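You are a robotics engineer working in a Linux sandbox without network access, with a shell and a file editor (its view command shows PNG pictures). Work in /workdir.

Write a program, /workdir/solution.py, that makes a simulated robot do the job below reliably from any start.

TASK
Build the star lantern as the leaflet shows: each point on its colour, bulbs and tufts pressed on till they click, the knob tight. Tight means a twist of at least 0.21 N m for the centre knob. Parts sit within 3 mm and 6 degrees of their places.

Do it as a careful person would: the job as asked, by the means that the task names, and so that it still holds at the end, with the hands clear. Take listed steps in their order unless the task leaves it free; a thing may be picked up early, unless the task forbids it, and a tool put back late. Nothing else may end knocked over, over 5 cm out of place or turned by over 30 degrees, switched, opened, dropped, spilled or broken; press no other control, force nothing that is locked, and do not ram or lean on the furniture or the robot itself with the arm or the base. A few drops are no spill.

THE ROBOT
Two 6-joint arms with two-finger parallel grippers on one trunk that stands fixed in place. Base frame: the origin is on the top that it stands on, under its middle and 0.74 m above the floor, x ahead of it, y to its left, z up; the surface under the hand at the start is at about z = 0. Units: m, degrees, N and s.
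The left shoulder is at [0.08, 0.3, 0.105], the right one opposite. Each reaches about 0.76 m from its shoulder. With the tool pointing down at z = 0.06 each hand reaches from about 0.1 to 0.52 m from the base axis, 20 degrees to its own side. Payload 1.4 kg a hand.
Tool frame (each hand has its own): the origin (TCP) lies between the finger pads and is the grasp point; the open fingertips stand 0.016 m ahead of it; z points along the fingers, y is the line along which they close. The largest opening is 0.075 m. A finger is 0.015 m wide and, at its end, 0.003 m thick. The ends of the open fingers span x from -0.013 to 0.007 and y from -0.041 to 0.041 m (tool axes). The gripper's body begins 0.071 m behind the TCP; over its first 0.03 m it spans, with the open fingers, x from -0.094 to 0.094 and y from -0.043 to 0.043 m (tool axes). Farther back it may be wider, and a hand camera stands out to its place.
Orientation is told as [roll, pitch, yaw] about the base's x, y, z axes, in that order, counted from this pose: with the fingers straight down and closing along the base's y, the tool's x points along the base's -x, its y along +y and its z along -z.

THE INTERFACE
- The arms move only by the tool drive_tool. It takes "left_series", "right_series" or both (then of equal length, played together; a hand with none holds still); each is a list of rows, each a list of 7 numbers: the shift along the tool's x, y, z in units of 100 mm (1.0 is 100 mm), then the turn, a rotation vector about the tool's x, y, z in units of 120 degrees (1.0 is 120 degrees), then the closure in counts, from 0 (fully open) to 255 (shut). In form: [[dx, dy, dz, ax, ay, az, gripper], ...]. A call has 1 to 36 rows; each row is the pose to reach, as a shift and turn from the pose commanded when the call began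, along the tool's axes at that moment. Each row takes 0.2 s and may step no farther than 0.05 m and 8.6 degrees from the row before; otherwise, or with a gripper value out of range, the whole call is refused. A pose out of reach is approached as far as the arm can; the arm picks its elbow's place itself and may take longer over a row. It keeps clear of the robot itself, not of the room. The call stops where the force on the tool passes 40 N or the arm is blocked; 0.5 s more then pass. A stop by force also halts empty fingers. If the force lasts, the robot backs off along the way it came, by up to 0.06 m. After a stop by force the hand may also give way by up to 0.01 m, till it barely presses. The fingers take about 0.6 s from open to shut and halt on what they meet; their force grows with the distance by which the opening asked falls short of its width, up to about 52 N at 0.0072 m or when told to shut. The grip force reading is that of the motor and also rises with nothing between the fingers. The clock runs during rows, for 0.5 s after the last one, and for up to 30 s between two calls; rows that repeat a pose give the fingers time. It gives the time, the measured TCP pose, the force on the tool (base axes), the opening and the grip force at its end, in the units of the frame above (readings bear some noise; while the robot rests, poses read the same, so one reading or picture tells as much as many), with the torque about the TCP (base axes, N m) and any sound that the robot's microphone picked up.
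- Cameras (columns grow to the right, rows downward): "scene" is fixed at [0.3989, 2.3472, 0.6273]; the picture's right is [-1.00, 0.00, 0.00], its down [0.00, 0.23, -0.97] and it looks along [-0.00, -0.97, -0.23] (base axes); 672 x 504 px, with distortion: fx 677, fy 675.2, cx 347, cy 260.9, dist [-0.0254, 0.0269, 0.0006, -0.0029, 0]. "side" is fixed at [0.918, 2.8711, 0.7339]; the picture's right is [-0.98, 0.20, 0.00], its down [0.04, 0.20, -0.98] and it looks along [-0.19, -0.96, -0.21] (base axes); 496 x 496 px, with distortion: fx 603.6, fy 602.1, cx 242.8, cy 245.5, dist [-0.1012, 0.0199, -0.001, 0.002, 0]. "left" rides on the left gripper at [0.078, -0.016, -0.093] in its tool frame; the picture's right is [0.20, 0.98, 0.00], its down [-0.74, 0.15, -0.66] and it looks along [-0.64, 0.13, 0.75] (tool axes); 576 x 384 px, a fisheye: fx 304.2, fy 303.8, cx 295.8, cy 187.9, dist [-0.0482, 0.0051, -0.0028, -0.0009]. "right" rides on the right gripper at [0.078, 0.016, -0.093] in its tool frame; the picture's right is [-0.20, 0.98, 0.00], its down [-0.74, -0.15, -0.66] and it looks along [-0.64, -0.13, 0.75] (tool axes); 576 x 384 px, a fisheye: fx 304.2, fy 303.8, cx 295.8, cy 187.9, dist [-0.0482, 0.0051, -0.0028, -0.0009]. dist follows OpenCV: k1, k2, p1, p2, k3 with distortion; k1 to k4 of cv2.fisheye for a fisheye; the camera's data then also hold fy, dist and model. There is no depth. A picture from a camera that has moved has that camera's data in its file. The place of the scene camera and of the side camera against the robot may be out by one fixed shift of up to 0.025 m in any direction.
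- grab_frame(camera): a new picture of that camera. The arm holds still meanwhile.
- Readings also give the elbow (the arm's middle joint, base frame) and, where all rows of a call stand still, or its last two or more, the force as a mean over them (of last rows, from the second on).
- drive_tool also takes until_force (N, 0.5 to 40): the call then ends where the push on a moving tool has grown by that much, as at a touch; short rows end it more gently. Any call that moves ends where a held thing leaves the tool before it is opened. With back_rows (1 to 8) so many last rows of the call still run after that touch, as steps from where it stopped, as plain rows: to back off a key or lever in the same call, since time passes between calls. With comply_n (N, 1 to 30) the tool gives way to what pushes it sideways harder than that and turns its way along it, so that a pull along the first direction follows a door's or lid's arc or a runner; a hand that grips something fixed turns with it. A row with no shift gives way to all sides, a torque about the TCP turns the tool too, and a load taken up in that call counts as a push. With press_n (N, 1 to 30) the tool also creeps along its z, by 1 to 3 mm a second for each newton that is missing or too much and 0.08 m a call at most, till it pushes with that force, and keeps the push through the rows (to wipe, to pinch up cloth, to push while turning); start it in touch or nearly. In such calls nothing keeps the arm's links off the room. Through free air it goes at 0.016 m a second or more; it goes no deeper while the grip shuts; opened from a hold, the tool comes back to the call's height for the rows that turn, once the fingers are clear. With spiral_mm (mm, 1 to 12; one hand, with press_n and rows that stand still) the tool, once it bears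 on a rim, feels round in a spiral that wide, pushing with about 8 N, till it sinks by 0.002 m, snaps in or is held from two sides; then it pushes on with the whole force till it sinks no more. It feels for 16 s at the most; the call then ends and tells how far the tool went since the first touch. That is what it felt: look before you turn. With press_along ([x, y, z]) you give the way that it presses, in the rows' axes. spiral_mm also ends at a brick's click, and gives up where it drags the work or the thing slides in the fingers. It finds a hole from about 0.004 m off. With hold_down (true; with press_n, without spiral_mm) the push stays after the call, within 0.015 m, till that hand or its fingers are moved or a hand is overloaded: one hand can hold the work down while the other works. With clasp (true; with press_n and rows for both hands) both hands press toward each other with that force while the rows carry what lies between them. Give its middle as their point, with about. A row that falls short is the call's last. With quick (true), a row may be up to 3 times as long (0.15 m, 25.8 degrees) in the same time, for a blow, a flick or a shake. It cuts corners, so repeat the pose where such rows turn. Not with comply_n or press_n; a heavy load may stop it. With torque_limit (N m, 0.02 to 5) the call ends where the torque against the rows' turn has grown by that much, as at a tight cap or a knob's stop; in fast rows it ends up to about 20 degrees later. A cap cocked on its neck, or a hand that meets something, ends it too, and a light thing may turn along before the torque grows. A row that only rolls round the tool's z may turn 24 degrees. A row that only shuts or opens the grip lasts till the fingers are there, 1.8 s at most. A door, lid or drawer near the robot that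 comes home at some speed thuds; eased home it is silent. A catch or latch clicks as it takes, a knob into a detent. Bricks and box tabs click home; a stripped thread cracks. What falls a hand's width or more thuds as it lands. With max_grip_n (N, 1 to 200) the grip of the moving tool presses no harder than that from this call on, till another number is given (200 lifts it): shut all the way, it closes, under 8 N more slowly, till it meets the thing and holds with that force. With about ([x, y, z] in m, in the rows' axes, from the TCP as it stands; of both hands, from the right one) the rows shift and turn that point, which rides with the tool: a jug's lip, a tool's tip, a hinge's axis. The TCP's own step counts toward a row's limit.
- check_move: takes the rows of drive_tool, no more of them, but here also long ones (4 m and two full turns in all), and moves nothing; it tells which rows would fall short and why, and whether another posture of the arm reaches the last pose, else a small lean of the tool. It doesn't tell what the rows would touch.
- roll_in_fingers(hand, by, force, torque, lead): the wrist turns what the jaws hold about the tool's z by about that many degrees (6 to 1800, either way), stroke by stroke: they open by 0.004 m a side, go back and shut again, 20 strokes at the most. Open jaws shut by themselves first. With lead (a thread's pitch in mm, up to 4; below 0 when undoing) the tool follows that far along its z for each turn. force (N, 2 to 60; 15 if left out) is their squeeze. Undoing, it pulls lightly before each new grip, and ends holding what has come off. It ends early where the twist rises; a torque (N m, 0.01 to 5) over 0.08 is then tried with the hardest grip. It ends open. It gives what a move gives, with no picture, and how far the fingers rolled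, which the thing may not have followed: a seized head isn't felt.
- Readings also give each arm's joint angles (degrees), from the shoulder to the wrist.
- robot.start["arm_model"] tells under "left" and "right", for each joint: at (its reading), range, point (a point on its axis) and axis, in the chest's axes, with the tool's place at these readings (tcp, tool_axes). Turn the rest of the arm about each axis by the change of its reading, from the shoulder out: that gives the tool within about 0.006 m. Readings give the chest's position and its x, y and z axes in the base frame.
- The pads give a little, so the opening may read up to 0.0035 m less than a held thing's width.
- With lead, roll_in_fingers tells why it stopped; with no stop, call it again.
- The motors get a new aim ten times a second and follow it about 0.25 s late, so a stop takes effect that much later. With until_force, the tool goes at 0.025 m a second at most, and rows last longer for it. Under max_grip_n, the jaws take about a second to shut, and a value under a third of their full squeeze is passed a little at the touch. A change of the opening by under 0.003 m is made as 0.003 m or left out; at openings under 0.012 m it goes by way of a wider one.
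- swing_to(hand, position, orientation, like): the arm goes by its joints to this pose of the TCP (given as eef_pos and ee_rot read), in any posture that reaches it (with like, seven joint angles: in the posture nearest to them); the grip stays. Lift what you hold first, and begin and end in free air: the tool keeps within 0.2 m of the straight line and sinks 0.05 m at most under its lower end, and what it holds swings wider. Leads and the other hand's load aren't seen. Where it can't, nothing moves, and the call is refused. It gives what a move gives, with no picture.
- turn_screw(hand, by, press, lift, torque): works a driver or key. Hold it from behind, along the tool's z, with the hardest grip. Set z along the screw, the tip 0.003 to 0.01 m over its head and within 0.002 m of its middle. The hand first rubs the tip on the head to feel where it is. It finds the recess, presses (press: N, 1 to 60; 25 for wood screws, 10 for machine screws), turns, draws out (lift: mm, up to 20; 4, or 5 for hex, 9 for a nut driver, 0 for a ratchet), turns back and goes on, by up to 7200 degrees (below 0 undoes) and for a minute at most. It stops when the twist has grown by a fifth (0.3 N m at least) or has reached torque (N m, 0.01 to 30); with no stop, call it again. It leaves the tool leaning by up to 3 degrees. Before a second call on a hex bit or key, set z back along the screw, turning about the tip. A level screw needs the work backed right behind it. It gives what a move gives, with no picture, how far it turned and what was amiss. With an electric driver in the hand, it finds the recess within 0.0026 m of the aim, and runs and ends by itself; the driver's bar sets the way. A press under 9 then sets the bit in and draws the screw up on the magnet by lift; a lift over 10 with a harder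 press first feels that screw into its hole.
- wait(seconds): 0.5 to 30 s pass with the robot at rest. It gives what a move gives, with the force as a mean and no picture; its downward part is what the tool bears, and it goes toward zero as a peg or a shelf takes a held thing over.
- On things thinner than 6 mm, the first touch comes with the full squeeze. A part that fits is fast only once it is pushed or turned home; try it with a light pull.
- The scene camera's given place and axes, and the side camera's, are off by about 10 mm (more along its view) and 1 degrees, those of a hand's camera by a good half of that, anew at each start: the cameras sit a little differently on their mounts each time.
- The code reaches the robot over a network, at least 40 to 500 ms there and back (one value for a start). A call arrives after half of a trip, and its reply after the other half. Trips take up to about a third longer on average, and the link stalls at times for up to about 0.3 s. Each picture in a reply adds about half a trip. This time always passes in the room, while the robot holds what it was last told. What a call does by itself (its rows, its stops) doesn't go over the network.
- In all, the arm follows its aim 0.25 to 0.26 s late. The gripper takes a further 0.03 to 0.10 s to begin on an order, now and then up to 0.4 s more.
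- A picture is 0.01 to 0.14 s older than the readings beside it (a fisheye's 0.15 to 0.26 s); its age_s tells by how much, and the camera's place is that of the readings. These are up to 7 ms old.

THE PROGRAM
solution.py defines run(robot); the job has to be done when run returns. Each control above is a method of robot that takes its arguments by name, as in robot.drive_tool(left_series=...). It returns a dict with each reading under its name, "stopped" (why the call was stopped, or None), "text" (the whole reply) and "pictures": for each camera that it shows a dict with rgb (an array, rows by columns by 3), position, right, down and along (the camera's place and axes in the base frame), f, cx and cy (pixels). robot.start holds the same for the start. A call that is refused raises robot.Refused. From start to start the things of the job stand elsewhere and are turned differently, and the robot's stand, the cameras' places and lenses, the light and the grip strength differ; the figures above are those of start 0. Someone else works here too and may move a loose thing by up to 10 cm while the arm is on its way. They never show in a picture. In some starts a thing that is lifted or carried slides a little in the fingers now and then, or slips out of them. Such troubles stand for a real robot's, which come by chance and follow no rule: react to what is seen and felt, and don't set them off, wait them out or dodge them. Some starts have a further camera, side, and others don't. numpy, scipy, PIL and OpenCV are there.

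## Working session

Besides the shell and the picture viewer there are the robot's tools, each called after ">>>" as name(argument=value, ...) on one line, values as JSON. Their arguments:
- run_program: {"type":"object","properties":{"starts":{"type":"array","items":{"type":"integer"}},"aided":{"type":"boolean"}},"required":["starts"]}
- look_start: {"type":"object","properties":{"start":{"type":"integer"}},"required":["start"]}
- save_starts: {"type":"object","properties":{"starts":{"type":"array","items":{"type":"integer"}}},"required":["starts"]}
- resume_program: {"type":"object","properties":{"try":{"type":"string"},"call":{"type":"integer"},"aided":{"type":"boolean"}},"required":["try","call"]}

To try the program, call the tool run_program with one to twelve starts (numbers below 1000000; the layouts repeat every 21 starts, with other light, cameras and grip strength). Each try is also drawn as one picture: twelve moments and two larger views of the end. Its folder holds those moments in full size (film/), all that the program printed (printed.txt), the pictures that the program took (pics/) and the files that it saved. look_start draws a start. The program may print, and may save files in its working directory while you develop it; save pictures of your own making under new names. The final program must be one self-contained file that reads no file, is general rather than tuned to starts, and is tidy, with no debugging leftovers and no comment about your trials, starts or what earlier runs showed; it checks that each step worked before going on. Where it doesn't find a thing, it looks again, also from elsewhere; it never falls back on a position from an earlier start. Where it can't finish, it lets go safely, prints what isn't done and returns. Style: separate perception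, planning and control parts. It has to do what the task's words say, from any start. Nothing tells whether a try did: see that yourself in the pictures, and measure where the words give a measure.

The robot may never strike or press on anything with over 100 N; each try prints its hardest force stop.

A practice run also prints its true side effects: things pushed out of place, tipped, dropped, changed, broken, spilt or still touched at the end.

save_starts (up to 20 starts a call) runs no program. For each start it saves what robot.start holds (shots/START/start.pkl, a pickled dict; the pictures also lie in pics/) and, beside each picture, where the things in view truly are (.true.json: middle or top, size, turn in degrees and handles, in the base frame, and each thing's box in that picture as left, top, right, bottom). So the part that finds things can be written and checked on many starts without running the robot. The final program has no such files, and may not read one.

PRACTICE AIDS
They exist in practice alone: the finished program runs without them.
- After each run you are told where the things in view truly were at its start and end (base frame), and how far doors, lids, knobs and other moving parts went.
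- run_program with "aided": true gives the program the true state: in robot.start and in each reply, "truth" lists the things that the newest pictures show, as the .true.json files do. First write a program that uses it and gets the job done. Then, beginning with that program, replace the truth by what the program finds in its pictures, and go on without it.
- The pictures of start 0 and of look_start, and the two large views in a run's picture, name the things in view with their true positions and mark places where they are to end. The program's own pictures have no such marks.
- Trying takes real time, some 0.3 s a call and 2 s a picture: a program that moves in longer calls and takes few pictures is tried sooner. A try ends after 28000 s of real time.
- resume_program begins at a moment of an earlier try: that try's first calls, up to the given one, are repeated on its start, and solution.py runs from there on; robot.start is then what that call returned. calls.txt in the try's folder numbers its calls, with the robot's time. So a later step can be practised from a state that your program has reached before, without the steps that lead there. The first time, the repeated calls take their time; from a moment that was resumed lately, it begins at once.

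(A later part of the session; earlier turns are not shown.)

```bash
cd /workdir && cat parts/30_vision.py parts/40_world.py
```

```text
# =============================================================================
# Perception: single pictures
# =============================================================================

WOOD = np.array([0.25, -0.39, 4.9])
# A colour is a product of ramps over (log red/green, log blue/green, log green, raw brightness):
# their weights, the value where the ramp is 0 and the value where it is 1.
COLOUR_RULES = {
    "wood": [((1, 0, 0, 0), 0.14, 0.2), ((1, 0.6, 0, 0), 0.18, 0.1), ((0.9, 1, 0, 0), -0.32, -0.24), ((0, 0, 1, 0), 3.8, 4.2)],
    "white": [((1, 0, 0, 0), 0.2, 0.13), ((1, 0, 0, 0), -0.16, -0.08), ((0, 1, 0, 0), -0.58, -0.44),
              ((0, 1, 0, 0), 0.14, 0.06), ((0, 0, 1, 0), 4.2, 4.6)],
    "red": [((1, 0.6, 0, 0), 0.14, 0.3), ((1, 0, 0, 0), 0.1, 0.25)],
    "yellow": [((0.9, 1, 0, 0), -0.22, -0.37), ((1, 0, 0, 0), -0.1, 0)],
    "green": [((1, 0, 0, 0), -0.08, -0.22), ((0, 1, 0, 0), -0.08, -0.22)],
    "blue": [((0, 1, 0, 0), 0.03, 0.13), ((-0.3, 1, 0, 0), 0, 0.1), ((0, 0, 0, 1), 40, 60)],
    "dark": [((0, 0, 0, 1), 115, 45)],
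}


class Picture:
    """One fisheye picture: its lens, its colours and the search for edges."""

    def __init__(self, data):
        self.focal = np.array([data["f"], data["fy"]])
        self.centre = np.array([data["cx"], data["cy"]])
        self.k = np.r_[data["dist"][::-1], 1]
        self.image = cv2.GaussianBlur(np.asarray(data["rgb"], np.float32), (0, 0), 0.7)
        self.size = np.array(self.image.shape[1::-1])

    def project(self, points):
        """Pixels of points given in the camera's axes."""
        r = np.hypot(points[..., 0], points[..., 1]) + 1e-12
        angle = np.minimum(np.arctan2(r, points[..., 2]), 1.5)
        return points[..., :2] * (angle * np.polyval(self.k, angle ** 2) / r)[..., None] * self.focal + self.centre

    def inside(self, pixels, border=4):
        within = np.all((pixels > border) & (pixels < self.size - 1 - border), axis=-1)
        return within & (np.linalg.norm((pixels - self.centre) / self.focal, axis=-1) < 0.96)

    @staticmethod
    def sample(image, pixels):
        flat = pixels.reshape(-1, 2).astype(np.float32)
        grid = np.resize(flat, (len(flat) // 1024 + 1, 1024, 2))
        values = cv2.remap(image, grid, None, cv2.INTER_LINEAR, borderMode=cv2.BORDER_REPLICATE)
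        return values.reshape(grid.shape[0] * 1024, -1)[:len(flat)].reshape(pixels.shape[:-1] + image.shape[2:])

    def tints(self):
        """Log colour ratios and brightness, balanced on the table's wood."""
        red, green, blue = cv2.split(np.log(self.image + 8))
        tints = cv2.merge([red - green, blue - green, green])
        some, wood = tints[::4, ::4].reshape(-1, 3), WOOD
        for _ in range(4):
            near = some[(np.linalg.norm(some[:, :2] - wood[:2], axis=1) < 0.15) & (some[:, 2] > 4)]
            wood = np.median(near, axis=0) if len(near) > 300 else wood
        return tints + (WOOD - wood).astype(np.float32)

    @cached_property
    def colours(self):
        """For each name in COLOURS, how much every pixel has of it (0 to 1)."""
        tints = np.dstack([self.tints(), self.image.max(2)])
        return np.array([np.prod([np.clip((tints @ np.float32(w) - zero) / (full - zero), 0, 1)
                                  for w, zero, full in COLOUR_RULES[name]], axis=0) for name in COLOURS])

    def find_edges(self, pixels, normals, reach, inner=None):
        """Distance along each normal to the best edge within reach, and its strength (0 to 1).

        With inner colours the edge is where that colour ends, else where the picture changes.
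        """
        offsets = np.arange(-reach - 3, reach + 3.01, 0.5)
        rays = pixels[:, None] + normals[:, None] * offsets[:, None]
        if inner is None:
            side = (normals[:, ::-1] * [-1, 1])[:, None]
            values = sum(self.sample(self.image, rays + s * side) for s in (-1, 0, 1)) / 3
            change = np.linalg.norm(values[:, 6:-4] - values[:, 4:-6], axis=2) / 30
        else:
            values = np.zeros(rays.shape[:2])
            for c in np.unique(inner):
                values[inner == c] = self.sample(self.colours[c], rays[inner == c])
            change = sum(values[:, 5 - s:-5 - s] - np.roll(values, -s, axis=1)[:, 5:-5] for s in (1, 3, 5)) / 2.4
        offsets = offsets[6:-6]
        before, middle, after = change[:, :-2], change[:, 1:-1], change[:, 2:]
        peaks = middle * (middle >= before) * (middle > after)
        best = np.arange(len(pixels)), (peaks * np.exp(-(offsets / reach) ** 2)).argmax(1)
        bend = np.minimum(before[best] - 2 * middle[best] + after[best], -1e-6)
        return offsets[best[1]] + np.clip((before[best] - after[best]) / bend / 4, -0.5, 0.5), np.clip(peaks[best], 0, 1)


def image_edges(picture, points, directions):
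    """Pixels and outward normals of edge points in camera axes, and the normals' pull on the points."""
    pixels = picture.project(points)
    slopes = np.stack([picture.project(points + step) - pixels for step in np.eye(3) * 1e-5], -1) * 1e5
    tangents = unit(np.einsum("nij,nj->ni", slopes, directions))
    normals = tangents[:, ::-1] * [-1, 1]
    return pixels, normals, np.einsum("ni,nij->nj", normals, slopes)


def hidden(points, eye, faces):
    """Which points have one of these convex bodies between them and the eye."""
    out = np.zeros(len(points), bool)
    for body in faces:
        depth = -0.3 * MM - body[:, 3] - points @ body[:, :3].T
        rate = (eye - points) @ body[:, :3].T
        at = depth / np.where(np.abs(rate) < 1e-9, 1e-9, rate)
        out |= np.where(rate < 0, at, 0).max(1).clip(0) < np.where(rate >= 0, at, 1).min(1).clip(None, 1)
    return out


# =============================================================================
# Perception: fitting models to pictures
# =============================================================================

class Fit:
    """A shape's pose in one picture, refined from a guess by its edges.

    start is the guess in the camera's axes, spread the covariance of its twist,
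    and covered tells for points in the camera's axes whether something hides them.
    """

    def __init__(self, picture, shape, start, spread, covered, blur):
        self.picture, self.shape, self.start, self.covered = picture, shape, start, covered
        self.spread = spread + blur
        doubt, results = self.doubt(), []
        for approach in (self.as_guessed, self.by_outline, self.by_colour):
            self.twist, self.info, self.pull = np.zeros(6), np.zeros((6, 6)), np.zeros(6)
            self.count = self.match = 0
            approach(doubt)
            for reach in (2.5, 2.0):
                self.refine(reach)
            self.tint = agreement(picture, shape, self.pose, covered)
            strain = self.twist @ np.linalg.solve(self.spread, self.twist)
            results.append((self.good + self.match - 0.004 * strain, dict(vars(self))))
            if self.good and self.match > 0.82:
                break
        vars(self).update(max(results, key=lambda result: result[0])[1])
        soften = np.linalg.inv(np.eye(6) + self.info @ blur)
        self.info, self.pull = soften @ self.info, soften @ self.pull

    @property
    def pose(self):
        return nudged(self.start, self.twist)

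    @property
    def good(self):
        sharp = self.count >= 25 and self.match > 0.75
        return (self.count >= np.clip(150 * self.shape.radius, 10, 24) and self.match > self.shape.crispness
                and self.tint > (0.18 if sharp else 0.55))

    def slopes(self, points, pulls):
        return np.c_[pulls, np.cross(points - self.start[:3, 3], pulls)]

    def doubt(self):
        """How many pixels the guess may be off."""
        points = apply(self.start, self.shape.corners[::max(len(self.shape.corners) // 24, 1)])
        points = points[self.picture.inside(self.picture.project(points), -30)]
        worst = 0.0
        for direction in np.eye(3)[:2] if len(points) else ():
            slopes = self.slopes(points, image_edges(self.picture, points, np.tile(direction, (len(points), 1)))[2])
            worst = max(worst, np.einsum("ni,ij,nj->n", slopes, self.spread, slopes).mean())
        return np.clip(3 * np.sqrt(worst), 3, 60)

    def as_guessed(self, doubt):
        self.refine(min(doubt, 4))

    def by_outline(self, doubt):
        self.slide(doubt, with_edges=True)
        for reach in (7, 5, 3.5):
            self.refine(min(doubt, reach))

    def by_colour(self, doubt):
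        reach = min(doubt, 8 if self.slide(doubt, with_edges=False) else 45)
        while reach > 2.5:
            self.refine(reach, by_colour=True)
            reach *= 0.65

    def slide(self, reach, with_edges):
        """Shifts the guess across the picture to where its colours, and its edges too, agree best."""
        picture = self.picture
        points, colours = visible_spots(picture, self.shape, self.start, self.covered)
        if len(points) < 4:
            return False
        shifts = np.stack(np.meshgrid(*[np.linspace(-reach, reach, 2 * int(reach / 2) + 1)] * 2), -1).reshape(-1, 2)
        pixels = picture.project(points) + shifts[:, None]
        score = sum(picture.sample(picture.colours[c], pixels[:, colours == c]).sum(1) for c in np.unique(colours)) / len(points)
        rim, directions, _ = self.visible_edges()
        if with_edges and len(rim):
            stride = len(rim) // 150 + 1
            pixels, normals, _ = image_edges(picture, rim[::stride], directions[::stride])
            pixels = pixels + shifts[:, None]
            change = picture.sample(picture.image, pixels + 1.5 * normals) - picture.sample(picture.image, pixels - 1.5 * normals)
            score += np.minimum(np.linalg.norm(change, axis=-1) / 45, 1).mean(1)
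        weights = np.exp(40 * score - 40 * score.max() - 2 * (shifts ** 2).sum(1) / reach ** 2)
        best = np.linalg.norm(shifts - shifts[weights.argmax()], axis=1) < 6
        shift = np.average(shifts[best], axis=0, weights=weights[best])
        middle = np.tile(points.mean(0), (2, 1))
        _, normals, pulls = image_edges(picture, middle, np.eye(3)[:2])
        slopes = self.slopes(middle, pulls)
        self.twist = self.spread @ slopes.T @ np.linalg.solve(slopes @ self.spread @ slopes.T + np.eye(2), normals @ shift)
        return True

    def visible_edges(self):
        """Points and directions in the camera's axes, and inner colours, of the edges that should show."""
        now = self.pose
        eye = inverse(now)[:3, 3]
        points, directions, inner = self.shape.edges(eye)
        keep = self.picture.inside(self.picture.project(apply(now, points)))
        keep[keep] = ~hidden(points[keep], eye, self.shape.faces)
        keep[keep] = ~self.covered(apply(now, points[keep]))
        return apply(now, points[keep]), directions[keep] @ now[:3, :3].T, inner[keep]

    def refine(self, reach, by_colour=False):
        points, directions, inner = self.visible_edges()
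        keep = (inner >= 0) | (not by_colour)
        if keep.sum() < 6:
            return
        picture, points = self.picture, points[keep]
        pixels, normals, pulls = image_edges(picture, points, directions[keep])
        offsets, strength = picture.find_edges(pixels, normals, reach, inner[keep] if by_colour else None)
        slopes = self.slopes(points, pulls)
        offsets += slopes @ self.twist
        density = min(1, self.shape.spacing * picture.focal[0] / np.linalg.norm(points, axis=1).mean() / 4)
        for _ in range(5):
            miss = offsets - slopes @ self.twist
            weights = density * strength / (1 + (4 * miss / reach) ** 2) * min(1, 2.5 / reach)
            self.info, self.pull = slopes.T @ (slopes * weights[:, None]), slopes.T @ (weights * offsets)
            self.twist = np.linalg.solve(np.eye(6) + self.spread @ self.info, self.spread @ self.pull)
        self.count, self.match = len(miss), np.mean((np.abs(miss) < 1.2) & (strength > 0.2))
        self.pixels = pixels  # dev


def visible_spots(picture, shape, place, covered):
    """The shape's colour spots that should show, in the camera's axes, and their colours."""
    points = np.vstack([np.zeros((0, 3))] + [p for p, _ in shape.spots])
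    colours = np.array([COLOURS.index(c) for p, c in shape.spots for _ in p], int)
    eye = inverse(place)[:3, 3]
    keep = picture.inside(picture.project(apply(place, points)))
    keep[keep] = ~hidden(points[keep] + 2 * MM * unit(eye - points[keep]), eye, shape.faces)
    keep[keep] = ~covered(apply(place, points[keep]))
    return apply(place, points[keep]), colours[keep]


def agreement(picture, shape, place, covered):
    """How well a shape's colours show at a place in the camera's axes; middling if few of them are in view."""
    points, colours = visible_spots(picture, shape, place, covered)
    u, v = picture.project(points).round().astype(int).T
    return (picture.colours[colours, v, u].sum() + 2 * 0.7) / (len(points) + 2)


# =============================================================================
# Perception: one estimate of the arms' errors and of where things are
# =============================================================================

STIFFNESS = np.array([80.0, 80, 80, 10, 10, 10])
FLEX = np.array([0.03, 0.03, 0.03, 0.2, 0.2, 0.2]) * DEG
SLACK = np.array([0.26, 0.33, 0.33, 0.14, 0.16, 0.12]) * DEG
SLACK_TORQUE = np.array([0.5, 0.5, 0.5, 0.17, 0.17, 0.17])


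def gravity(chain, q):
    """The torque that the arm's weight puts on each joint."""
    places, rots = chain.links(q)
    masses = [(1.24, (places[0] + places[1]) / 2), (0.85, places[1] + rots[2] @ [-0.054, 0, 0.12]),
              (0.46, places[2] + rots[3] @ [0, 0, 0.055]), (0.35, places[3] + rots[4] @ [0, 0, 0.036]),
              (0.7, places[3] + rots[5] @ [0, 0, 0.09])]
    torque = np.zeros(6)
    for link, (mass, centre) in enumerate(masses, 2):
        torque[:link] -= 9.81 * mass * chain.jacobian(q, centre)[2, :link]
    return torque


def give(torque):
    """How far each link stays behind its motor under a motor torque."""
    return FLEX * torque + SLACK * np.tanh(torque / SLACK_TORQUE)


class Calibration:
    """How an arm's true links and camera differ from what its motors read."""

    BASE, OFFSET, GIVE, WOBBLE, MOUNT = slice(0, 6), slice(6, 12), slice(12, 18), slice(18, 24), slice(24, 30)
    SPREAD = np.r_[0.012, 0.006, 0.002, np.array([0.25, 0.2, 0.01, 0.7, 0.6, 1.0, 3.0, 2.0, 3.5]) * DEG, [0.3] * 6,
                   np.array([0.04, 0.03, 0.03, 0.05, 0.05, 0.05]) * DEG, 0.006, 0.004, 0.006, [0.45 * DEG] * 3]

    def __init__(self, chain):
        self.chain, side = chain, chain.side
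        axes = np.array([[0.203 * side, 0.979, 0], [-0.7385, 0.153 * side, -0.6567], [-0.643, 0.133 * side, 0.754]])
        self.nominal = pose([0.078, -0.016 * side, -0.093], Rotation.from_matrix(axes.T).as_matrix())
        self.errors = np.zeros(30)
        self.errors[self.BASE] = 0, 0, -0.002, 0, -0.85 * DEG, 0

    @property
    def base(self):
        return nudged(pose(self.chain.base), self.errors[self.BASE]) @ pose(-self.chain.base)

    @property
    def mount(self):
        return nudged(self.nominal, self.errors[self.MOUNT])

    def lead(self, lag):
        """Link angles less motor angles, while the links give by lag."""
        return self.errors[self.OFFSET] + self.errors[self.WOBBLE] - lag * (1 + self.errors[self.GIVE])

    def tool(self, angles):
        return self.base @ self.chain.tool(angles)

    def solve(self, tool):
        return self.chain.solve(inverse(self.base) @ tool, self.errors[self.OFFSET])

    def tool_slopes(self, motors, lag):
        """The tool's twist per unit of each error."""
        angles = motors + self.lead(lag)
        jacobian = self.chain.jacobian(angles)
        base = carry(self.chain.tool(angles)[:3, 3] - self.chain.base)
        return np.hstack([base, jacobian, -jacobian * lag, jacobian, np.zeros((6, 6))])


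def carry(arm):
    """Carries a twist over to a point that lies arm away on the same body."""
    out = np.eye(6)
    out[:3, 3:] = np.cross(np.eye(3), arm).T
    return out


def both(rot):
    return np.kron(np.eye(2), rot)


class View:
    """A picture together with the state of the arm that took it."""

    def __init__(self, hand, picture, motors, lag, opening):
        self.hand, self.picture, self.motors, self.lag, self.opening = hand, picture, motors, lag, opening
        self.mask = None


class Thing:
    """A part: its pose is in the base frame, or in the tool's axes while a hand holds it."""

    def __init__(self, kind, shape, colour=None):
        self.kind, self.shape, self.colour = kind, shape, colour
        self.name = f"{colour} {kind}" if colour else kind
        self.pose = self.home = self.holder = self.seat = self.slot = None
        self.mounted = []

    @property
    def landmarks(self):
        """The large pieces by which the thing is located."""
        return [self] + [part for part in self.mounted if part.kind == "point"]


# How far a picture's fit of a kind is trusted: across and along the view per metre of distance, and in turn.
BLUR = {"frame": (0.0004, 0.001, 0.03), "point": (0.002, 0.006, 0.5), "hand": (0.001, 0.004, 0.1),
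        "leaflet": (0.02, 0.05, 3.0)}
SMALL_BLUR = (0.003, 0.05, 3.0)
PLAY = np.array([0.6 * MM, 0.6 * MM, 0.4 * MM, 0.2 * DEG, 0.2 * DEG, 0.7 * DEG])


def blur_of(kind, place):
    across, depth, angle = BLUR.get(kind, SMALL_BLUR)
    at = place[:3, 3]
    blur = np.diag([across ** 2 * (at @ at)] * 3 + [(angle * DEG) ** 2] * 3)
    blur[:3, :3] += depth ** 2 * np.outer(at, at)
    return blur


class World:
    """A Kalman filter over both arms' errors and the poses of all things."""

    def __init__(self, things):
        self.things = things
        self.arms = {hand: Calibration(chain) for hand, chain in CHAINS.items()}
        self.slots = {hand: slice(30 * i, 30 * i + 30) for i, hand in enumerate(CHAINS)}
        for i, thing in enumerate(things):
            thing.slot = slice(60 + 6 * i, 66 + 6 * i)
        self.cov = np.diag(np.r_[Calibration.SPREAD, Calibration.SPREAD, np.zeros(6 * len(things))] ** 2)
        self.last_motors = {}

    def standing(self, but=None):
        """The things whose places are known, apart from those in a hand."""
        return [thing for thing in self.things if thing.pose is not None and not thing.holder and thing is not but]

    def put(self, thing, place, spread, holder=None):
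        """Sets a thing's pose anew; spread holds the deviations of its twist."""
        thing.pose, thing.holder = place, holder
        self.cov[thing.slot] = self.cov[:, thing.slot] = 0
        for part in thing.mounted:
            self.attach(part, thing, part.seat)
        self.loosen(thing, spread)

    def put_on(self, part, thing, seat, spread):
        """Sets a part's pose anew, given in a thing's axes."""
        part.pose, part.holder = thing.pose @ seat, None
        link = carry(part.pose[:3, 3] - thing.pose[:3, 3])
        self.cov[part.slot] = link @ self.cov[thing.slot]
        self.cov[:, part.slot] = self.cov[:, thing.slot] @ link.T
        self.loosen(part, spread)

    def attach(self, part, thing, seat):
        """Takes a part to be mounted on a thing from now on."""
        self.put_on(part, thing, seat, PLAY)
        part.seat = seat
        if part not in thing.mounted:
            thing.mounted.append(part)

    @staticmethod
    def forget(thing):
        for part in [thing] + thing.mounted:
            part.pose = part.holder = None

    def loosen(self, thing, spread):
        """Allows for a thing having moved, together with those that are mounted on it."""
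        slopes = np.zeros((len(self.cov), 6))
        for part in [thing] + thing.mounted:
            slopes[part.slot] = carry(part.pose[:3, 3] - thing.pose[:3, 3]) * spread
        self.cov += slopes @ slopes.T

    def snapshot(self):
        return self.cov.copy(), [arm.errors.copy() for arm in self.arms.values()], [thing.pose for thing in self.things]

    def restore(self, snapshot):
        self.cov, errors, poses = snapshot
        for arm, values in zip(self.arms.values(), errors):
            arm.errors = values
        for thing, place in zip(self.things, poses):
            thing.pose = place

    def tool(self, view):
        arm = self.arms[view.hand]
        return arm.tool(view.motors + arm.lead(view.lag))

    def camera(self, view):
        return self.tool(view) @ self.arms[view.hand].mount

    def relative(self, view, thing):
        """A thing's pose in the camera's axes, and its twist there per unit of the state."""
        arm, tool = self.arms[view.hand], self.tool(view)
        camera = tool @ arm.mount
        place = tool @ thing.pose if thing.holder else thing.pose
        slopes = np.zeros((6, len(self.cov)))
        own = slopes[:, self.slots[view.hand]]
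        if not thing.holder:
            own -= carry(place[:3, 3] - tool[:3, 3]) @ arm.tool_slopes(view.motors, view.lag)
        own[:, arm.MOUNT] = -carry(place[:3, 3] - camera[:3, 3]) @ both(tool[:3, :3])
        if thing.slot:
            slopes[:, thing.slot] = both(tool[:3, :3]) if thing.holder else np.eye(6)
        return inverse(camera) @ place, both(camera[:3, :3].T) @ slopes

    def correct(self, slopes, info, pull):
        spread = self.cov @ slopes.T
        gain = spread @ np.linalg.inv(np.eye(6) + info @ slopes @ spread)
        step = gain @ pull
        self.cov -= gain @ info @ spread.T
        self.cov = (self.cov + self.cov.T) / 2
        for hand, arm in self.arms.items():
            arm.errors += step[self.slots[hand]]
        for thing in self.things:
            if thing.pose is not None:
                thing.pose = nudged(thing.pose, step[thing.slot])

    def touch(self, view, part, thing, excess):
        """Takes in that a held part rests on a thing, where the estimate has it higher by excess."""
        (held, held_slopes), (place, slopes) = self.relative(view, part), self.relative(view, thing)
        up = np.r_[self.camera(view)[2, :3], 0, 0, 0] / (0.6 * MM)
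        self.correct(held_slopes - carry(held[:3, 3] - place[:3, 3]) @ slopes, np.outer(up, up), -up * excess / (0.6 * MM))

    def follow(self, hand, motors):
        """Lets the short-lived part of an arm's error fade as its joints move on."""
        kept = np.exp(-np.abs(motors - self.last_motors.get(hand, motors)).max() / (12 * DEG))
        self.last_motors[hand] = motors
        index = np.arange(len(self.cov))[self.slots[hand]][Calibration.WOBBLE]
        self.arms[hand].errors[Calibration.WOBBLE] *= kept
        self.cov[index] *= kept
        self.cov[:, index] *= kept
        self.cov[index, index] += (1 - kept ** 2) * Calibration.SPREAD[Calibration.WOBBLE] ** 2

    def hand_mask(self, view):
        """The pixels that the hand and its load fill."""
        if view.mask is not None:
            return view.mask
        mask = np.zeros(view.picture.image.shape[:2], np.uint8)
        mount = self.arms[view.hand].mount
        load = [apply(t.pose, body) for t in self.things if t.holder == view.hand for body in t.shape.bodies]
        for cloud in hand_shape(view.opening).bodies + load:
            rim = along(outline(cloud, mount[:3, 3]), 2 * MM)[0]
            cv2.fillPoly(mask, [view.picture.project(apply(inverse(mount), rim)).round().astype(np.int32)], 1)
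        view.mask = cv2.dilate(mask, np.ones((7, 7), np.uint8))
        return view.mask

    def in_sight(self, view, points):
        """The pixels of points in the base frame, and whether they lie in the picture and off the hand."""
        pixels = view.picture.project((points - self.camera(view)[:3, 3]) @ self.camera(view)[:3, :3])
        return pixels, view.picture.inside(pixels) & (view.picture.sample(self.hand_mask(view), pixels) == 0)

    def cover(self, view, thing):
        """A test for points in the camera's axes: does the hand or another thing hide them?"""
        to_camera, mount = inverse(self.camera(view)), inverse(self.arms[view.hand].mount)
        others = [(t.shape, to_camera @ t.pose) for t in self.standing(but=thing)]
        if thing.holder:
            others.append((hand_shape(view.opening), mount))

        def covered(points):
            out = np.zeros(len(points), bool)
            if not thing.holder:
                out = view.picture.sample(self.hand_mask(view), view.picture.project(points)) > 0
            rays, lengths = unit(points), np.linalg.norm(points, axis=1)
            for shape, place in others:
                at = place[:3, 3]
                near = np.linalg.norm(at - rays * np.minimum(rays @ at, lengths)[:, None], axis=1) < shape.extent
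                if near.any():
                    back = inverse(place)
                    out[near] |= hidden(apply(back, points[near]), back[:3, 3], shape.faces)
            return out
        return covered

    def fit(self, view, thing):
        place, slopes = self.relative(view, thing)
        spread = slopes @ self.cov @ slopes.T
        return Fit(view.picture, thing.shape, place, spread, self.cover(view, thing), blur_of(thing.kind, place)), slopes

    def fit_mount(self, view):
        """Finds the camera's place on the hand from the outline of the fingers."""
        for _ in range(2):
            hand = Thing("hand", hand_shape(view.opening, self.arms[view.hand].mount[1, 3]))
            hand.pose, hand.holder, hand.shape.faces = pose(), view.hand, []
            place, slopes = self.relative(view, hand)
            fit = Fit(view.picture, hand.shape, place, slopes @ self.cov @ slopes.T,
                      lambda points: np.zeros(len(points), bool), blur_of("hand", place))
            self.correct(slopes, fit.info, fit.pull)
        return fit
```

```bash
cd /workdir && cat parts/45_search.py parts/50_room.py parts/52_views.py
```

```text
# =============================================================================
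# Perception: finding things and keeping track of them
# =============================================================================

AREA = (-0.15, 0.95), (-0.65, 0.85)
IN_BLOCK, SMALL, LARGE = 6 * MM, 0.02, 0.1
NEW_SPREAD = np.array([0.008, 0.008, 0.0003, 0.002, 0.002, 0.1])
FALLEN_SPREAD = np.array([5 * MM, 5 * MM, 0.5 * MM, 0.2 * DEG, 0.2 * DEG, 15 * DEG])
LEANING_SPREAD = np.array([5 * MM, 5 * MM, 4 * MM, 8 * DEG, 8 * DEG, 15 * DEG])
SLIDE_SPREAD = np.array([3 * MM, 0.2 * MM, 3 * MM, 0.5 * DEG, 5 * DEG, 3 * DEG])
HEADINGS = np.arange(0, 360, 15) * DEG
TURNS = pose(rot=turn(2, HEADINGS))


def in_block(thing):
    upright = thing.kind == "bulb" and not thing.holder and lean_of(thing.pose) < 15 * DEG
    return upright and abs(thing.pose[2, 3] - IN_BLOCK) < 3 * MM


def table_grid(step, area=AREA):
    x, y = np.meshgrid(*[np.arange(low, high, step) for low, high in area])
    return np.c_[x.ravel(), y.ravel(), np.zeros(x.size)]


def votes(world, views, spots, places):
    """How well colour spots agree with the views, for each place (-0.5 to 0.5). Of a stack of spots the palest counts."""
    total, weight = np.zeros(len(places)), np.full(len(places), 0.4)
    count = sum(len(points) for points, _ in spots)
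    for view in views:
        distance = np.linalg.norm(places[:, :3, 3] - world.camera(view)[:3, 3], axis=1)
        nearness = np.minimum(0.3 / distance, 1.2) ** 2 / count
        for points, colour in spots:
            pixels, seen = world.in_sight(view, apply(places, points.reshape(-1, 3)).reshape(len(places), len(points), -1, 3))
            shares, seen = view.picture.sample(view.picture.colours[COLOURS.index(colour)], pixels).min(2), seen.all(2)
            total += nearness * (seen * (shares - 0.5)).sum(1)
            weight += nearness * seen.sum(1)
    return total / weight


def over_cloud(points, cloud, margin):
    """Which points lie over a convex cloud, or within margin of it."""
    sides = half_spaces(cloud[:, :2])
    return (points[:, :2] @ sides[:, :2].T + sides[:, 2]).max(1) < margin


def taken(things, points, margin=0.0):
    """Which points lie over one of these things, or within margin of it."""
    out = np.zeros(len(points), bool)
    for thing in things:
        for body in [circle(0.145)] if thing.kind == "frame" else thing.shape.bodies:
            out |= over_cloud(points, apply(thing.pose, body), margin)
    return out


def on_top(things, cells):
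    """The cells, lifted onto whatever of these things stands there."""
    for cloud in (apply(thing.pose, body) for thing in things for body in thing.shape.bodies):
        cells = np.maximum(cells, np.where(over_cloud(cells, cloud, 0)[:, None], [-9, -9, cloud[:, 2].max()], -9))
    return cells


def top_spots(thing, rest):
    """The colour spots that show from above of a thing in a resting pose, and of the tops of the large parts on it."""
    eye, parts = apply(inverse(rest), 10 * UP[None])[0], [part for part in thing.mounted if part.kind in RESTING]
    spots = thing.shape.spots + [(apply(part.seat, p), c) for part in parts for p, c in part.shape.spots[:1]]
    for shape, back in [(thing.shape, pose())] + [(part.shape, inverse(part.seat)) for part in parts]:
        spots = [(p[~hidden(apply(back, p + 2 * MM * unit(eye)), apply(back, eye[None])[0], shape.faces)], c) for p, c in spots]
        spots = [(p, c) for p, c in spots if len(p) and c != "dark"]
    return [(apply(rest, p), c) for p, c in spots]


def appearance(thing, rest):
    """A thing in a resting pose: a key spot near its middle, its colour spots, and spots close by and far off that lack its colour."""
    shape, spots = thing.shape, top_spots(thing, rest)
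    points, colour = min(spots, key=lambda group: np.hypot(*group[0].T[:2]).min())
    key = (circle(0.008, 0.02, 3), "white") if thing.kind == "frame" else (points[[np.hypot(*points.T[:2]).argmin()]] * UP, colour)
    corners = apply(rest, shape.corners)
    rim, directions = along(outline(corners * [1, 1, 0], UP), shape.radius / 2.5)
    rim, height = rim + np.cross(directions, UP) * (2 * MM + grid_step(thing) / 2), corners[:, 2].max()
    wide = circle(np.hypot(*corners.T[:2]).max() + 0.4 * height, 0.3 * height, 12)
    return key, spots, (np.stack([rim, rim + UP * height], 1), colour), (wide, colour)


def candidates(world, views, thing, rest, cells):
    """The likeliest places of a thing that lies in a resting pose on one of the cells, best first."""
    shape, step = thing.shape, grid_step(thing)
    key, spots, close, wide = appearance(thing, rest)
    turning = not shape.round or abs(rest[2, 2]) < 0.5
    terms = [(1, spots + shape.halo)] + ([] if shape.radius > LARGE else [(-0.6, [close]), (-0.8 * shape.round, [wide])])

    def merit(places, stride=1):
        return sum(weight * votes(world, views, [(p[::stride], c) for p, c in group], places) for weight, group in terms if weight)

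    sign, key = (-1, (circle(0.06, 0.04, 8), "wood")) if len(thing.landmarks) > 1 else (1, key)
    score = sign * votes(world, views, [key], pose(cells)) if len(cells) else np.zeros(0)
    cells, score = cells[score > 0], score[score > 0]
    if not len(cells):
        return
    if shape.radius < LARGE:
        score -= votes(world, views, [(wide[0][::2], wide[1])], pose(cells))
    cells = cells[np.argsort(-score)[:2500 if shape.radius > LARGE else 500]]
    places = (pose(cells[:, None]) @ TURNS[:None if turning else 1]).reshape(-1, 4, 4)
    for stride in (4, 1):
        score = merit(places, stride)
        best = np.argsort(-score)[:600]
        places, score = places[best], score[best]
    nearby = np.array(list(itertools.product((-1, -0.5, 0, 0.5, 1), repeat=3))) * [step, step, 12 * DEG * turning]
    nearby, found = flat_pose(*np.unique(nearby, axis=0).T), []
    for place in places[score > 0.05 - 0.1 * bool(thing.mounted)]:
        if all(np.linalg.norm(difference(place, other) * [1, 1, 1, 0, 0, 2 * step * (not shape.round)]) > 3 * step for other in found):
            found.append(place)
            score = merit(place @ nearby)
            weights = np.exp(70 * (score - score.max()))
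            middle = np.average(np.c_[nearby[:, :2, 3], yaw_of(nearby)], axis=0, weights=weights)
            yield place @ flat_pose(*middle)


def grid_step(thing):
    return np.clip(thing.shape.radius / 3.5, 3.5 * MM, 15 * MM)


def expected(world, view, thing):
    """Whether enough of a thing should show in a view to be worth a fit."""
    place = world.relative(view, thing)[0]
    if np.linalg.norm(place[:3, 3]) > min(0.3 + 8 * thing.shape.radius, 0.8):
        return False
    points = apply(place, thing.shape.edges(inverse(place)[:3, 3])[0][::3])
    seen = view.picture.inside(view.picture.project(points))
    seen[seen] = ~world.cover(view, thing)(points[seen])
    return seen.mean() > (0.06 if thing.mounted else 0.3 if thing.shape.radius > 0.1 or thing.seat is not None else 0.55)


def track(world, view, thing):
    """Fits a thing in a view, and takes the fit in if it is good. A held part may have slid."""
    def slid():
        return np.linalg.norm(np.cross(fit.twist[:3], unit(fit.start[:3, 3]))) > 1.5 * MM or np.linalg.norm(fit.twist[3:]) > 5 * DEG

    fit, slopes = world.fit(view, thing)
    if thing.holder and (slid() or not fit.good):
        before, first = world.snapshot(), fit
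        world.loosen(thing, SLIDE_SPREAD)
        fit, slopes = world.fit(view, thing)
        if not (fit.good and slid() and fit.match > max(0.7, first.match - 0.03)):
            world.restore(before)
            fit = first
        log("slide?", fit is not first, fit.twist * ([1000] * 3 + [1 / DEG] * 3))
    log_fit(world, view, thing, fit)
    if fit.good:
        world.correct(slopes, fit.info, fit.pull)
    return fit


def confirm(world, views, thing):
    """Fits a thing in the views that should show it, the nearest first."""
    pairs = [(view, part) for view in views for part in thing.landmarks if expected(world, view, part)]
    pairs.sort(key=lambda pair: np.linalg.norm(world.relative(*pair)[0][:3, 3]))
    return [track(world, view, part) for view, part in pairs]


def buried(world, thing):
    """Whether the core of a loose part reaches into a thing that is no smaller."""
    corners = apply(thing.pose, thing.shape.corners)
    core = 0.4 * corners + 0.6 * corners.mean(0)
    others = [t for t in world.standing(but=thing) if t.kind != "block" and t.shape.radius >= thing.shape.radius]
    return thing.seat is None and any((apply(inverse(t.pose), core) @ faces[:, :3].T + faces[:, 3]).max(1).min() < -MM
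                                      for t in others for faces in t.shape.faces)


def try_at(world, views, thing, place, spread):
    """Puts a thing at a place and fits it in the views; once more from there if only some of them agree."""
    before = world.snapshot()
    world.put(thing, place, spread)
    fits = confirm(world, views, thing)
    if len({fit.good for fit in fits}) < 2:
        return fits
    place = thing.pose
    world.restore(before)
    world.put(thing, place, spread)
    return confirm(world, views, thing)


def proof(world, views, thing, place, spread):
    """By how much the views bear out a thing near a place; above 0 if they do."""
    before = world.snapshot()
    fits = try_at(world, views, thing, place, spread)
    agreed, impossible = sum(fit.good for fit in fits), buried(world, thing)
    world.restore(before)
    if impossible or not fits:
        return -1.0
    match = (sum(fit.match for fit in fits) + 0.275) / (len(fits) + 0.5) - 0.25 * max(0.7 - np.mean([fit.tint for fit in fits]), 0)
    doubtful = 3 * agreed <= len(fits) or agreed < min(len(views), 2) - (agreed == len(fits))
    return match - (0.5 if thing.shape.radius > LARGE and not thing.landmarks[1:] else 0.69) - 0.5 * doubtful


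def usual_places(world, views, thing, cells, count):
    """Places at which a thing may stand on the table, or a bulb in its block."""
    others = [t for t in world.standing(but=thing) if t.kind != "block" and t.shape.radius >= thing.shape.radius]
    rest = pose(UP * IN_BLOCK * (thing.kind == "bulb"))
    for place in itertools.islice(candidates(world, views, thing, rest, cells[~taken(others, cells, 6 * MM)]), count):
        yield place @ rest


def fallen_places(world, views, thing, cells, count):
    """Places at which a thing may lie in any of its rests, on the table or on top of other things."""
    others = world.standing(but=thing)
    cells = cells[~taken([t for t in others if t.kind == "leaflet" or t.shape.radius < SMALL], cells, 4 * MM)]
    cells = on_top([t for t in others if t.kind != "leaflet"], cells)
    for seat in SEATS[thing.name] if thing.kind in RESTING else ():
        yield next(t for t in others if t.kind == "frame").pose @ seat
    for rest in [pose()] + thing.shape.rests:
        spins = TURNS[::3] if thing.shape.round and abs(rest[2, 2]) < 0.99 else TURNS[:1]
        for place in itertools.islice(candidates(world, views, thing, rest, cells), count):
            yield from place @ spins @ rest


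def offers_for(world, views, thing, area, count, fallen):
    """Places at which a thing may be, as (merit, pose, spread), the best first."""
    def rated(places, spread, handicap):
        return [(proof(world, views, thing, place, spread) - handicap, place, spread) for place in places]

    cells = table_grid(grid_step(thing), area)
    offers = rated(usual_places(world, views, thing, cells, count + 4), NEW_SPREAD * [1, 1, 1, 1, 1, not thing.shape.round], 0)
    if fallen:
        offers += rated(fallen_places(world, views, thing, cells, count + 2), FALLEN_SPREAD, 0.02)
        offers += rated([offer[1] for offer in sorted(offers, key=lambda offer: -offer[0])[:count + 7]], LEANING_SPREAD, 0.07)
    return sorted(offers, key=lambda offer: -offer[0])


def find(world, views, things, area=AREA, fallen=False):
    """Looks for things of one kind in the views, and takes those that they bear out best into the world."""
    missing = [thing for thing in things if thing.pose is None]
    offers = offers_for(world, views, missing[0], area, len(missing), fallen) if missing else []
    log_offers(offers)
    for merit, place, spread in offers:
        if merit > 0 and missing:
            before = world.snapshot()
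            try_at(world, views, missing[0], place, spread)
            if buried(world, missing[0]):
                world.restore(before)
            else:
                missing.pop(0)
    for thing in world.standing():
        if thing.shape.radius < SMALL and buried(world, thing):
            world.forget(thing)
    return not missing


# =============================================================================
# Planning: free room and routes
# =============================================================================

# Balls that fill one finger, row by row: z, first and last x, distance from the pad, radius (mm).
FINGER_ROWS = ((11.5, -6, 6, 1.5, 2.5), (6, -10, 5, 2, 3), (-1, -16, 4, 3, 3.5), (-9, -22, 3, 4, 4.5),
               (-19, -29, 1, 6, 6.5), (-31, -38, -1, 9, 9), (-45, -48, -4, 12, 11.5), (-63, -80, -5, 14, 14))
JOINT_EFFORT = np.array([2, 2, 1.5, 1, 0.7, 0.5])


def hand_balls(side, opening, coarse=False):
    """Balls (x, y, z, radius) that fill the hand, in the tool's axes."""
    balls = [(x, s * (opening / MM / 2 + y), z, r) for z, back, front, y, r in FINGER_ROWS for s in (-1, 1)
             for x in np.linspace(back, front, int((front - back) / (1.6 * r)) + 2)]
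    if coarse:
        balls = [(-10, 0, -20, 55), (-50, 0, -55, 60)]
    balls += [(x, y, -84, 24) for x in (-72, -44, -12) for y in (-24, 24)]
    balls += [(-44, 0, -125, 33), (-44, 0, -165, 35), (79, -16 * side, -94, 19), (50, -10 * side, -112, 18), (12, 0, -120, 20)]
    return np.array(balls) * MM


def load_balls(thing, held):
    """Small balls on the underside and the corners of a thing that has the pose held in the tool's axes."""
    points = apply(held, np.vstack([cover_of(thing.shape.corners), thing.shape.corners[::3]]))
    return np.c_[points, np.zeros(len(points))]


def arm_balls(chain, angles, carried):
    """Centres and radii of the balls that the tool carries, followed by those of the arm."""
    places, rots = chain.links(angles)
    motor = rots[3][..., 0] * 0.06
    arm = [places[3], places[3] + motor, places[3] - motor] + [places[1] + (places[2] - places[1]) * s for s in (1, 0.66, 0.33, 0)]
    centres = np.concatenate([apply(pose(places[4], rots[5]), carried[:, :3]), np.stack(arm, -2)], -2)
    return centres, np.r_[carried[:, 3], 0.04, 0.035, 0.035, 0.045, 0.04, 0.04, 0.05]


def whole_arm(chain, angles, opening):
    """Centres and radii of balls that roughly fill an arm from its foot to its fingers."""
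    centres, radii = arm_balls(chain, angles, hand_balls(chain.side, opening, coarse=True))
    shoulder, elbow = chain.links(angles)[0][:2]
    upper = np.vstack([np.linspace(chain.base * [1, 1, 0], shoulder, 3), np.linspace(shoulder, elbow, 6)[1:-1]])
    return np.vstack([centres, upper]), np.r_[radii, np.full(len(upper), 0.038)]


def from_segment(points, a, b):
    a, b = np.asarray(a, float)[..., None, :], np.asarray(b, float)[..., None, :]
    share = np.clip(((points - a) * (b - a)).sum(-1) / ((b - a) ** 2).sum(-1), 0, 1)
    return np.linalg.norm(points - a - share[..., None] * (b - a), axis=-1)


class Room:
    """The room that one arm has among the things, the other arm and the robot's body.

    The arm keeps above floor, and near the trunk for as long as the wall is not found.
    """

    ENOUGH, NEAR = 0.035, np.array([0.39, 0.43])

    def __init__(self, world, hand, opening, other, load=None, ignore=None, floor=0.0):
        self.arm, self.other, self.floor = world.arms[hand], other, floor
        self.walled = any(thing.kind == "leaflet" and thing.pose is None for thing in world.things)
        self.carried = hand_balls(self.arm.chain.side, opening)
        self.laden, self.margin = load is not None, 0.022 if load is None else 0.017
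        if self.laden:
            self.carried = np.vstack([self.carried, load])
        self.obstacles = [(thing.shape, thing.pose) for thing in world.standing(but=ignore)]

    def body_gap(self, angles):
        """The distance from the robot's own body, by a rough model of it."""
        chain = self.arm.chain
        centres, radii = arm_balls(chain, angles, self.carried)
        places = chain.links(angles)[0]
        own = np.minimum(from_segment(centres, chain.base * [1, 1, 0], chain.base) - 0.045,
                         from_segment(centres, places[0], places[1]) - 0.042)
        own[..., -4:] = 1
        plates = np.linalg.norm((np.abs(centres * [1, chain.side, 1] - [0.06, 0.3, 0]) - [0.035, 0.1, 0.02]).clip(0), axis=-1)
        mast = np.minimum(from_segment(centres, (-0.007, 0, 0), (-0.007, 0, 0.055)) - 0.05,
                          from_segment(centres, (0, 0, 0.05), (-0.18, 0, 0.6)) - 0.028)
        return (np.minimum(np.minimum(own, plates), mast) - radii).min(-1)

    def gap(self, angles):
        """The distance from the table, the things and the other arm, up to ENOUGH."""
        centres, radii = arm_balls(self.arm.chain, angles, self.carried)
        points, radii = apply(self.arm.base, centres.reshape(-1, 3)), np.tile(radii, len(centres))
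        gaps = np.minimum(points[:, 2] - radii - self.floor, self.ENOUGH)
        if self.walled:
            gaps = np.minimum(gaps, (self.NEAR - np.abs(points[:, :2])).min(1) - radii)
        for shape, place in self.obstacles:
            near = np.flatnonzero(np.linalg.norm(points - place[:3, 3], axis=1) < shape.extent + radii + self.ENOUGH)
            local = apply(inverse(place), points[near])
            low = local[:, 2] < shape.height + radii[near] + self.ENOUGH
            near, local = near[low], local[low]
            for faces in shape.faces if len(near) else ():
                gaps[near] = np.minimum(gaps[near], (local @ faces[:, :3].T + faces[:, 3]).max(1) - radii[near])
        for centre, radius in zip(*self.other):
            gaps = np.minimum(gaps, np.linalg.norm(points - centre, axis=1) - radii - radius - 0.02)
        return gaps.reshape(len(centres), -1).min(1)

    def clearance(self, angles):
        return np.minimum(self.gap(angles), self.body_gap(angles))

    def any_nodes(self, start, goal, spread, rng):
        """Joint values scattered round the straight way."""
        chain = self.arm.chain
        nodes = start + (goal - start) * rng.uniform(-0.2, 1.2, (400, 1)).clip(0, 1)
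        nodes += rng.normal(0, spread, (400, 6)) * rng.uniform(0.3, 1, (400, 1)) * [0.6, 1, 1, 1, 1, 1]
        return np.clip(nodes, np.maximum(chain.low + 6 * DEG, [-9, -9, 28 * DEG, -9, -1.2, -9]),
                       np.minimum(chain.high - 6 * DEG, [9, 9, 9, 9, 1.2, 9]))

    def level_nodes(self, start, goal, rng):
        """Joint values round the straight way at which the tool leans as at the goal, and is not much higher."""
        chain = self.arm.chain
        ends, tools = chain.tool(np.array([start, goal])), chain.tool(self.any_nodes(start, goal, 0.4, rng).repeat(3, 0))
        tools[:, 2, 3] = rng.uniform(ends[:, 2, 3].min(), ends[:, 2, 3].max() + 0.06, len(tools))
        tools[:, :3, :3] = turn(2, bearing(tools[:, :3, 1]) - bearing(ends[1, :3, 1])) @ ends[1, :3, :3]
        nodes, margins = chain.solve(tools)
        return nodes[margins > 2 * DEG]

    def route(self, start, goal, rng):
        """Joint waypoints of a short free way from start to goal, or None. A load stays level if it can."""
        ends = np.array([start, goal])
        slack, ups = self.clearance(ends) - 0.002, self.arm.chain.tool(ends)[:, 2, :3]

        def free(a, b, lean):
            steps = np.linspace(a, b, int(np.abs(a - b).max() / (2 * DEG)) + 2)
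            if np.linalg.norm(self.arm.chain.tool(steps)[:, 2, :3] - ups[1], axis=1).max() > np.linalg.norm(ups[0] - ups[1]) + lean:
                return False
            relief = slack + 0.06 * np.abs(steps[:, None] - ends).max(2)
            return np.all(self.clearance(steps) > np.minimum(relief.min(1), self.margin))

        for spread, lean in [(None, 10 * DEG), (None, 20 * DEG)] * self.laden + [(0.25, np.inf), (0.5, np.inf), (0.8, np.inf)]:
            if free(start, goal, lean):
                return ends
            nodes = self.any_nodes(start, goal, spread, rng) if spread else self.level_nodes(start, goal, rng)
            nodes = np.vstack([ends, nodes[self.clearance(nodes) > self.margin + 0.005][:120]])
            way = shortest_way(nodes, partial(free, lean=lean))
            if way is not None:
                return way
        return None


def shortest_way(nodes, free):
    """The shortest chain of joint values from the first node to the second whose every step is free; or None."""
    lengths = np.linalg.norm((nodes[:, None] - nodes) * JOINT_EFFORT, axis=2) ** 1.1 + 0.1
    proven = set()
    for _ in range(120):
        before = dijkstra(lengths, indices=1, return_predecessors=True)[1]
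        way = [0]
        while way[-1] != 1 and before[way[-1]] >= 0:
            way.append(before[way[-1]])
        if way[-1] != 1:
            break
        for a, b in sorted(set(itertools.pairwise(way)) - proven):
            if not free(nodes[a], nodes[b]):
                lengths[a, b] = lengths[b, a] = 0
                break
            proven.add((a, b))
        else:
            return nodes[way]
    return None


# =============================================================================
# Planning: where to look from
# =============================================================================

def sight(world, sample, cameras, points):
    """How well each camera pose shows each point (0 to 1); sample is any view by that camera."""
    local = apply(inverse(cameras), points)
    pixels, distance = sample.picture.project(local), np.linalg.norm(local, axis=-1)
    seen = sample.picture.inside(pixels, 20) & (sample.picture.sample(world.hand_mask(sample), pixels) == 0)
    steep = (cameras[..., None, 2, 3] - points[:, 2]) / distance
    return seen * np.clip(0.28 / distance, 0, 1) ** 2 * np.clip(steep / 0.6, 0, 1)


def lookouts(room, rng, count=2500):
    """Free joint values at which the camera looks down on the table, and its poses there."""
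    arm = room.arm
    angles = rng.uniform([-100, -45, 35, 15, -50, -110], [100, 70, 140, 85, 50, 110], (count, 6)) * DEG
    tools = arm.tool(angles)
    cameras = tools @ arm.mount
    keep = np.flatnonzero((tools[:, 2, 3] > 0.07) & (cameras[:, 2, 3] < 0.42) & (cameras[:, 2, 2] < -0.35))
    keep = keep[room.clearance(angles[keep]) > 0.03]
    return angles[keep], cameras[keep]


def close_ups(world, room, sample, thing, earlier, rng, count=4000):
    """Free joint values for looking at a thing from close by, and their worth after looks from the earlier eyes."""
    corners = apply(thing.pose, thing.shape.corners)
    middle = corners.mean(0)
    tools = pose(middle + rng.uniform([-0.15, -0.15, 0.04], [0.15, 0.15, 0.18], (count, 3)),
                 tool_turn(rng.uniform(0, 2 * np.pi, count), rng.uniform(-25, 55, count) * DEG))
    angles, margins = room.arm.solve(tools)
    keep = np.flatnonzero(margins > 4 * DEG)
    cameras = tools[keep] @ room.arm.mount
    rays = cameras[:, :3, 3] - middle
    worth = sight(world, sample, cameras, corners[::3]).mean(1) ** 4 / np.linalg.norm(rays, axis=1).clip(0.12 + 1.6 * thing.shape.radius)
    for eye in earlier:
        worth *= np.linalg.norm(unit(rays) - unit(eye - middle), axis=1)
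    best = np.argsort(-worth)[:200]
    best = best[room.clearance(angles[keep[best]]) > 0.025] if len(best) else best
    return angles[keep[best]], worth[best]


def effort(start, angles):
    return 1 + 0.25 * np.linalg.norm((angles - start) * JOINT_EFFORT, axis=-1)


def lookouts_on(world, room, sample, start, thing, rng):
    """Lookouts on a thing, first those that are near and tell the most about its place and the arm's errors."""
    angles, cameras = lookouts(room, rng)
    quality = sight(world, sample, cameras, apply(thing.pose, thing.shape.corners[::7])).mean(1)
    best = np.argsort(-quality)[:40]
    doubts = []
    for q in angles[best]:
        slopes = world.relative(View(sample.hand, None, q, sample.lag, sample.opening), thing)[1] * np.repeat([1, 0.2], 3)[:, None]
        doubts.append(np.linalg.slogdet(np.eye(6) + slopes @ world.cov @ slopes.T / MM ** 2)[1])
    return angles[best[np.argsort(-np.array(doubts) * quality[best] / effort(start, angles[best]))]]
```

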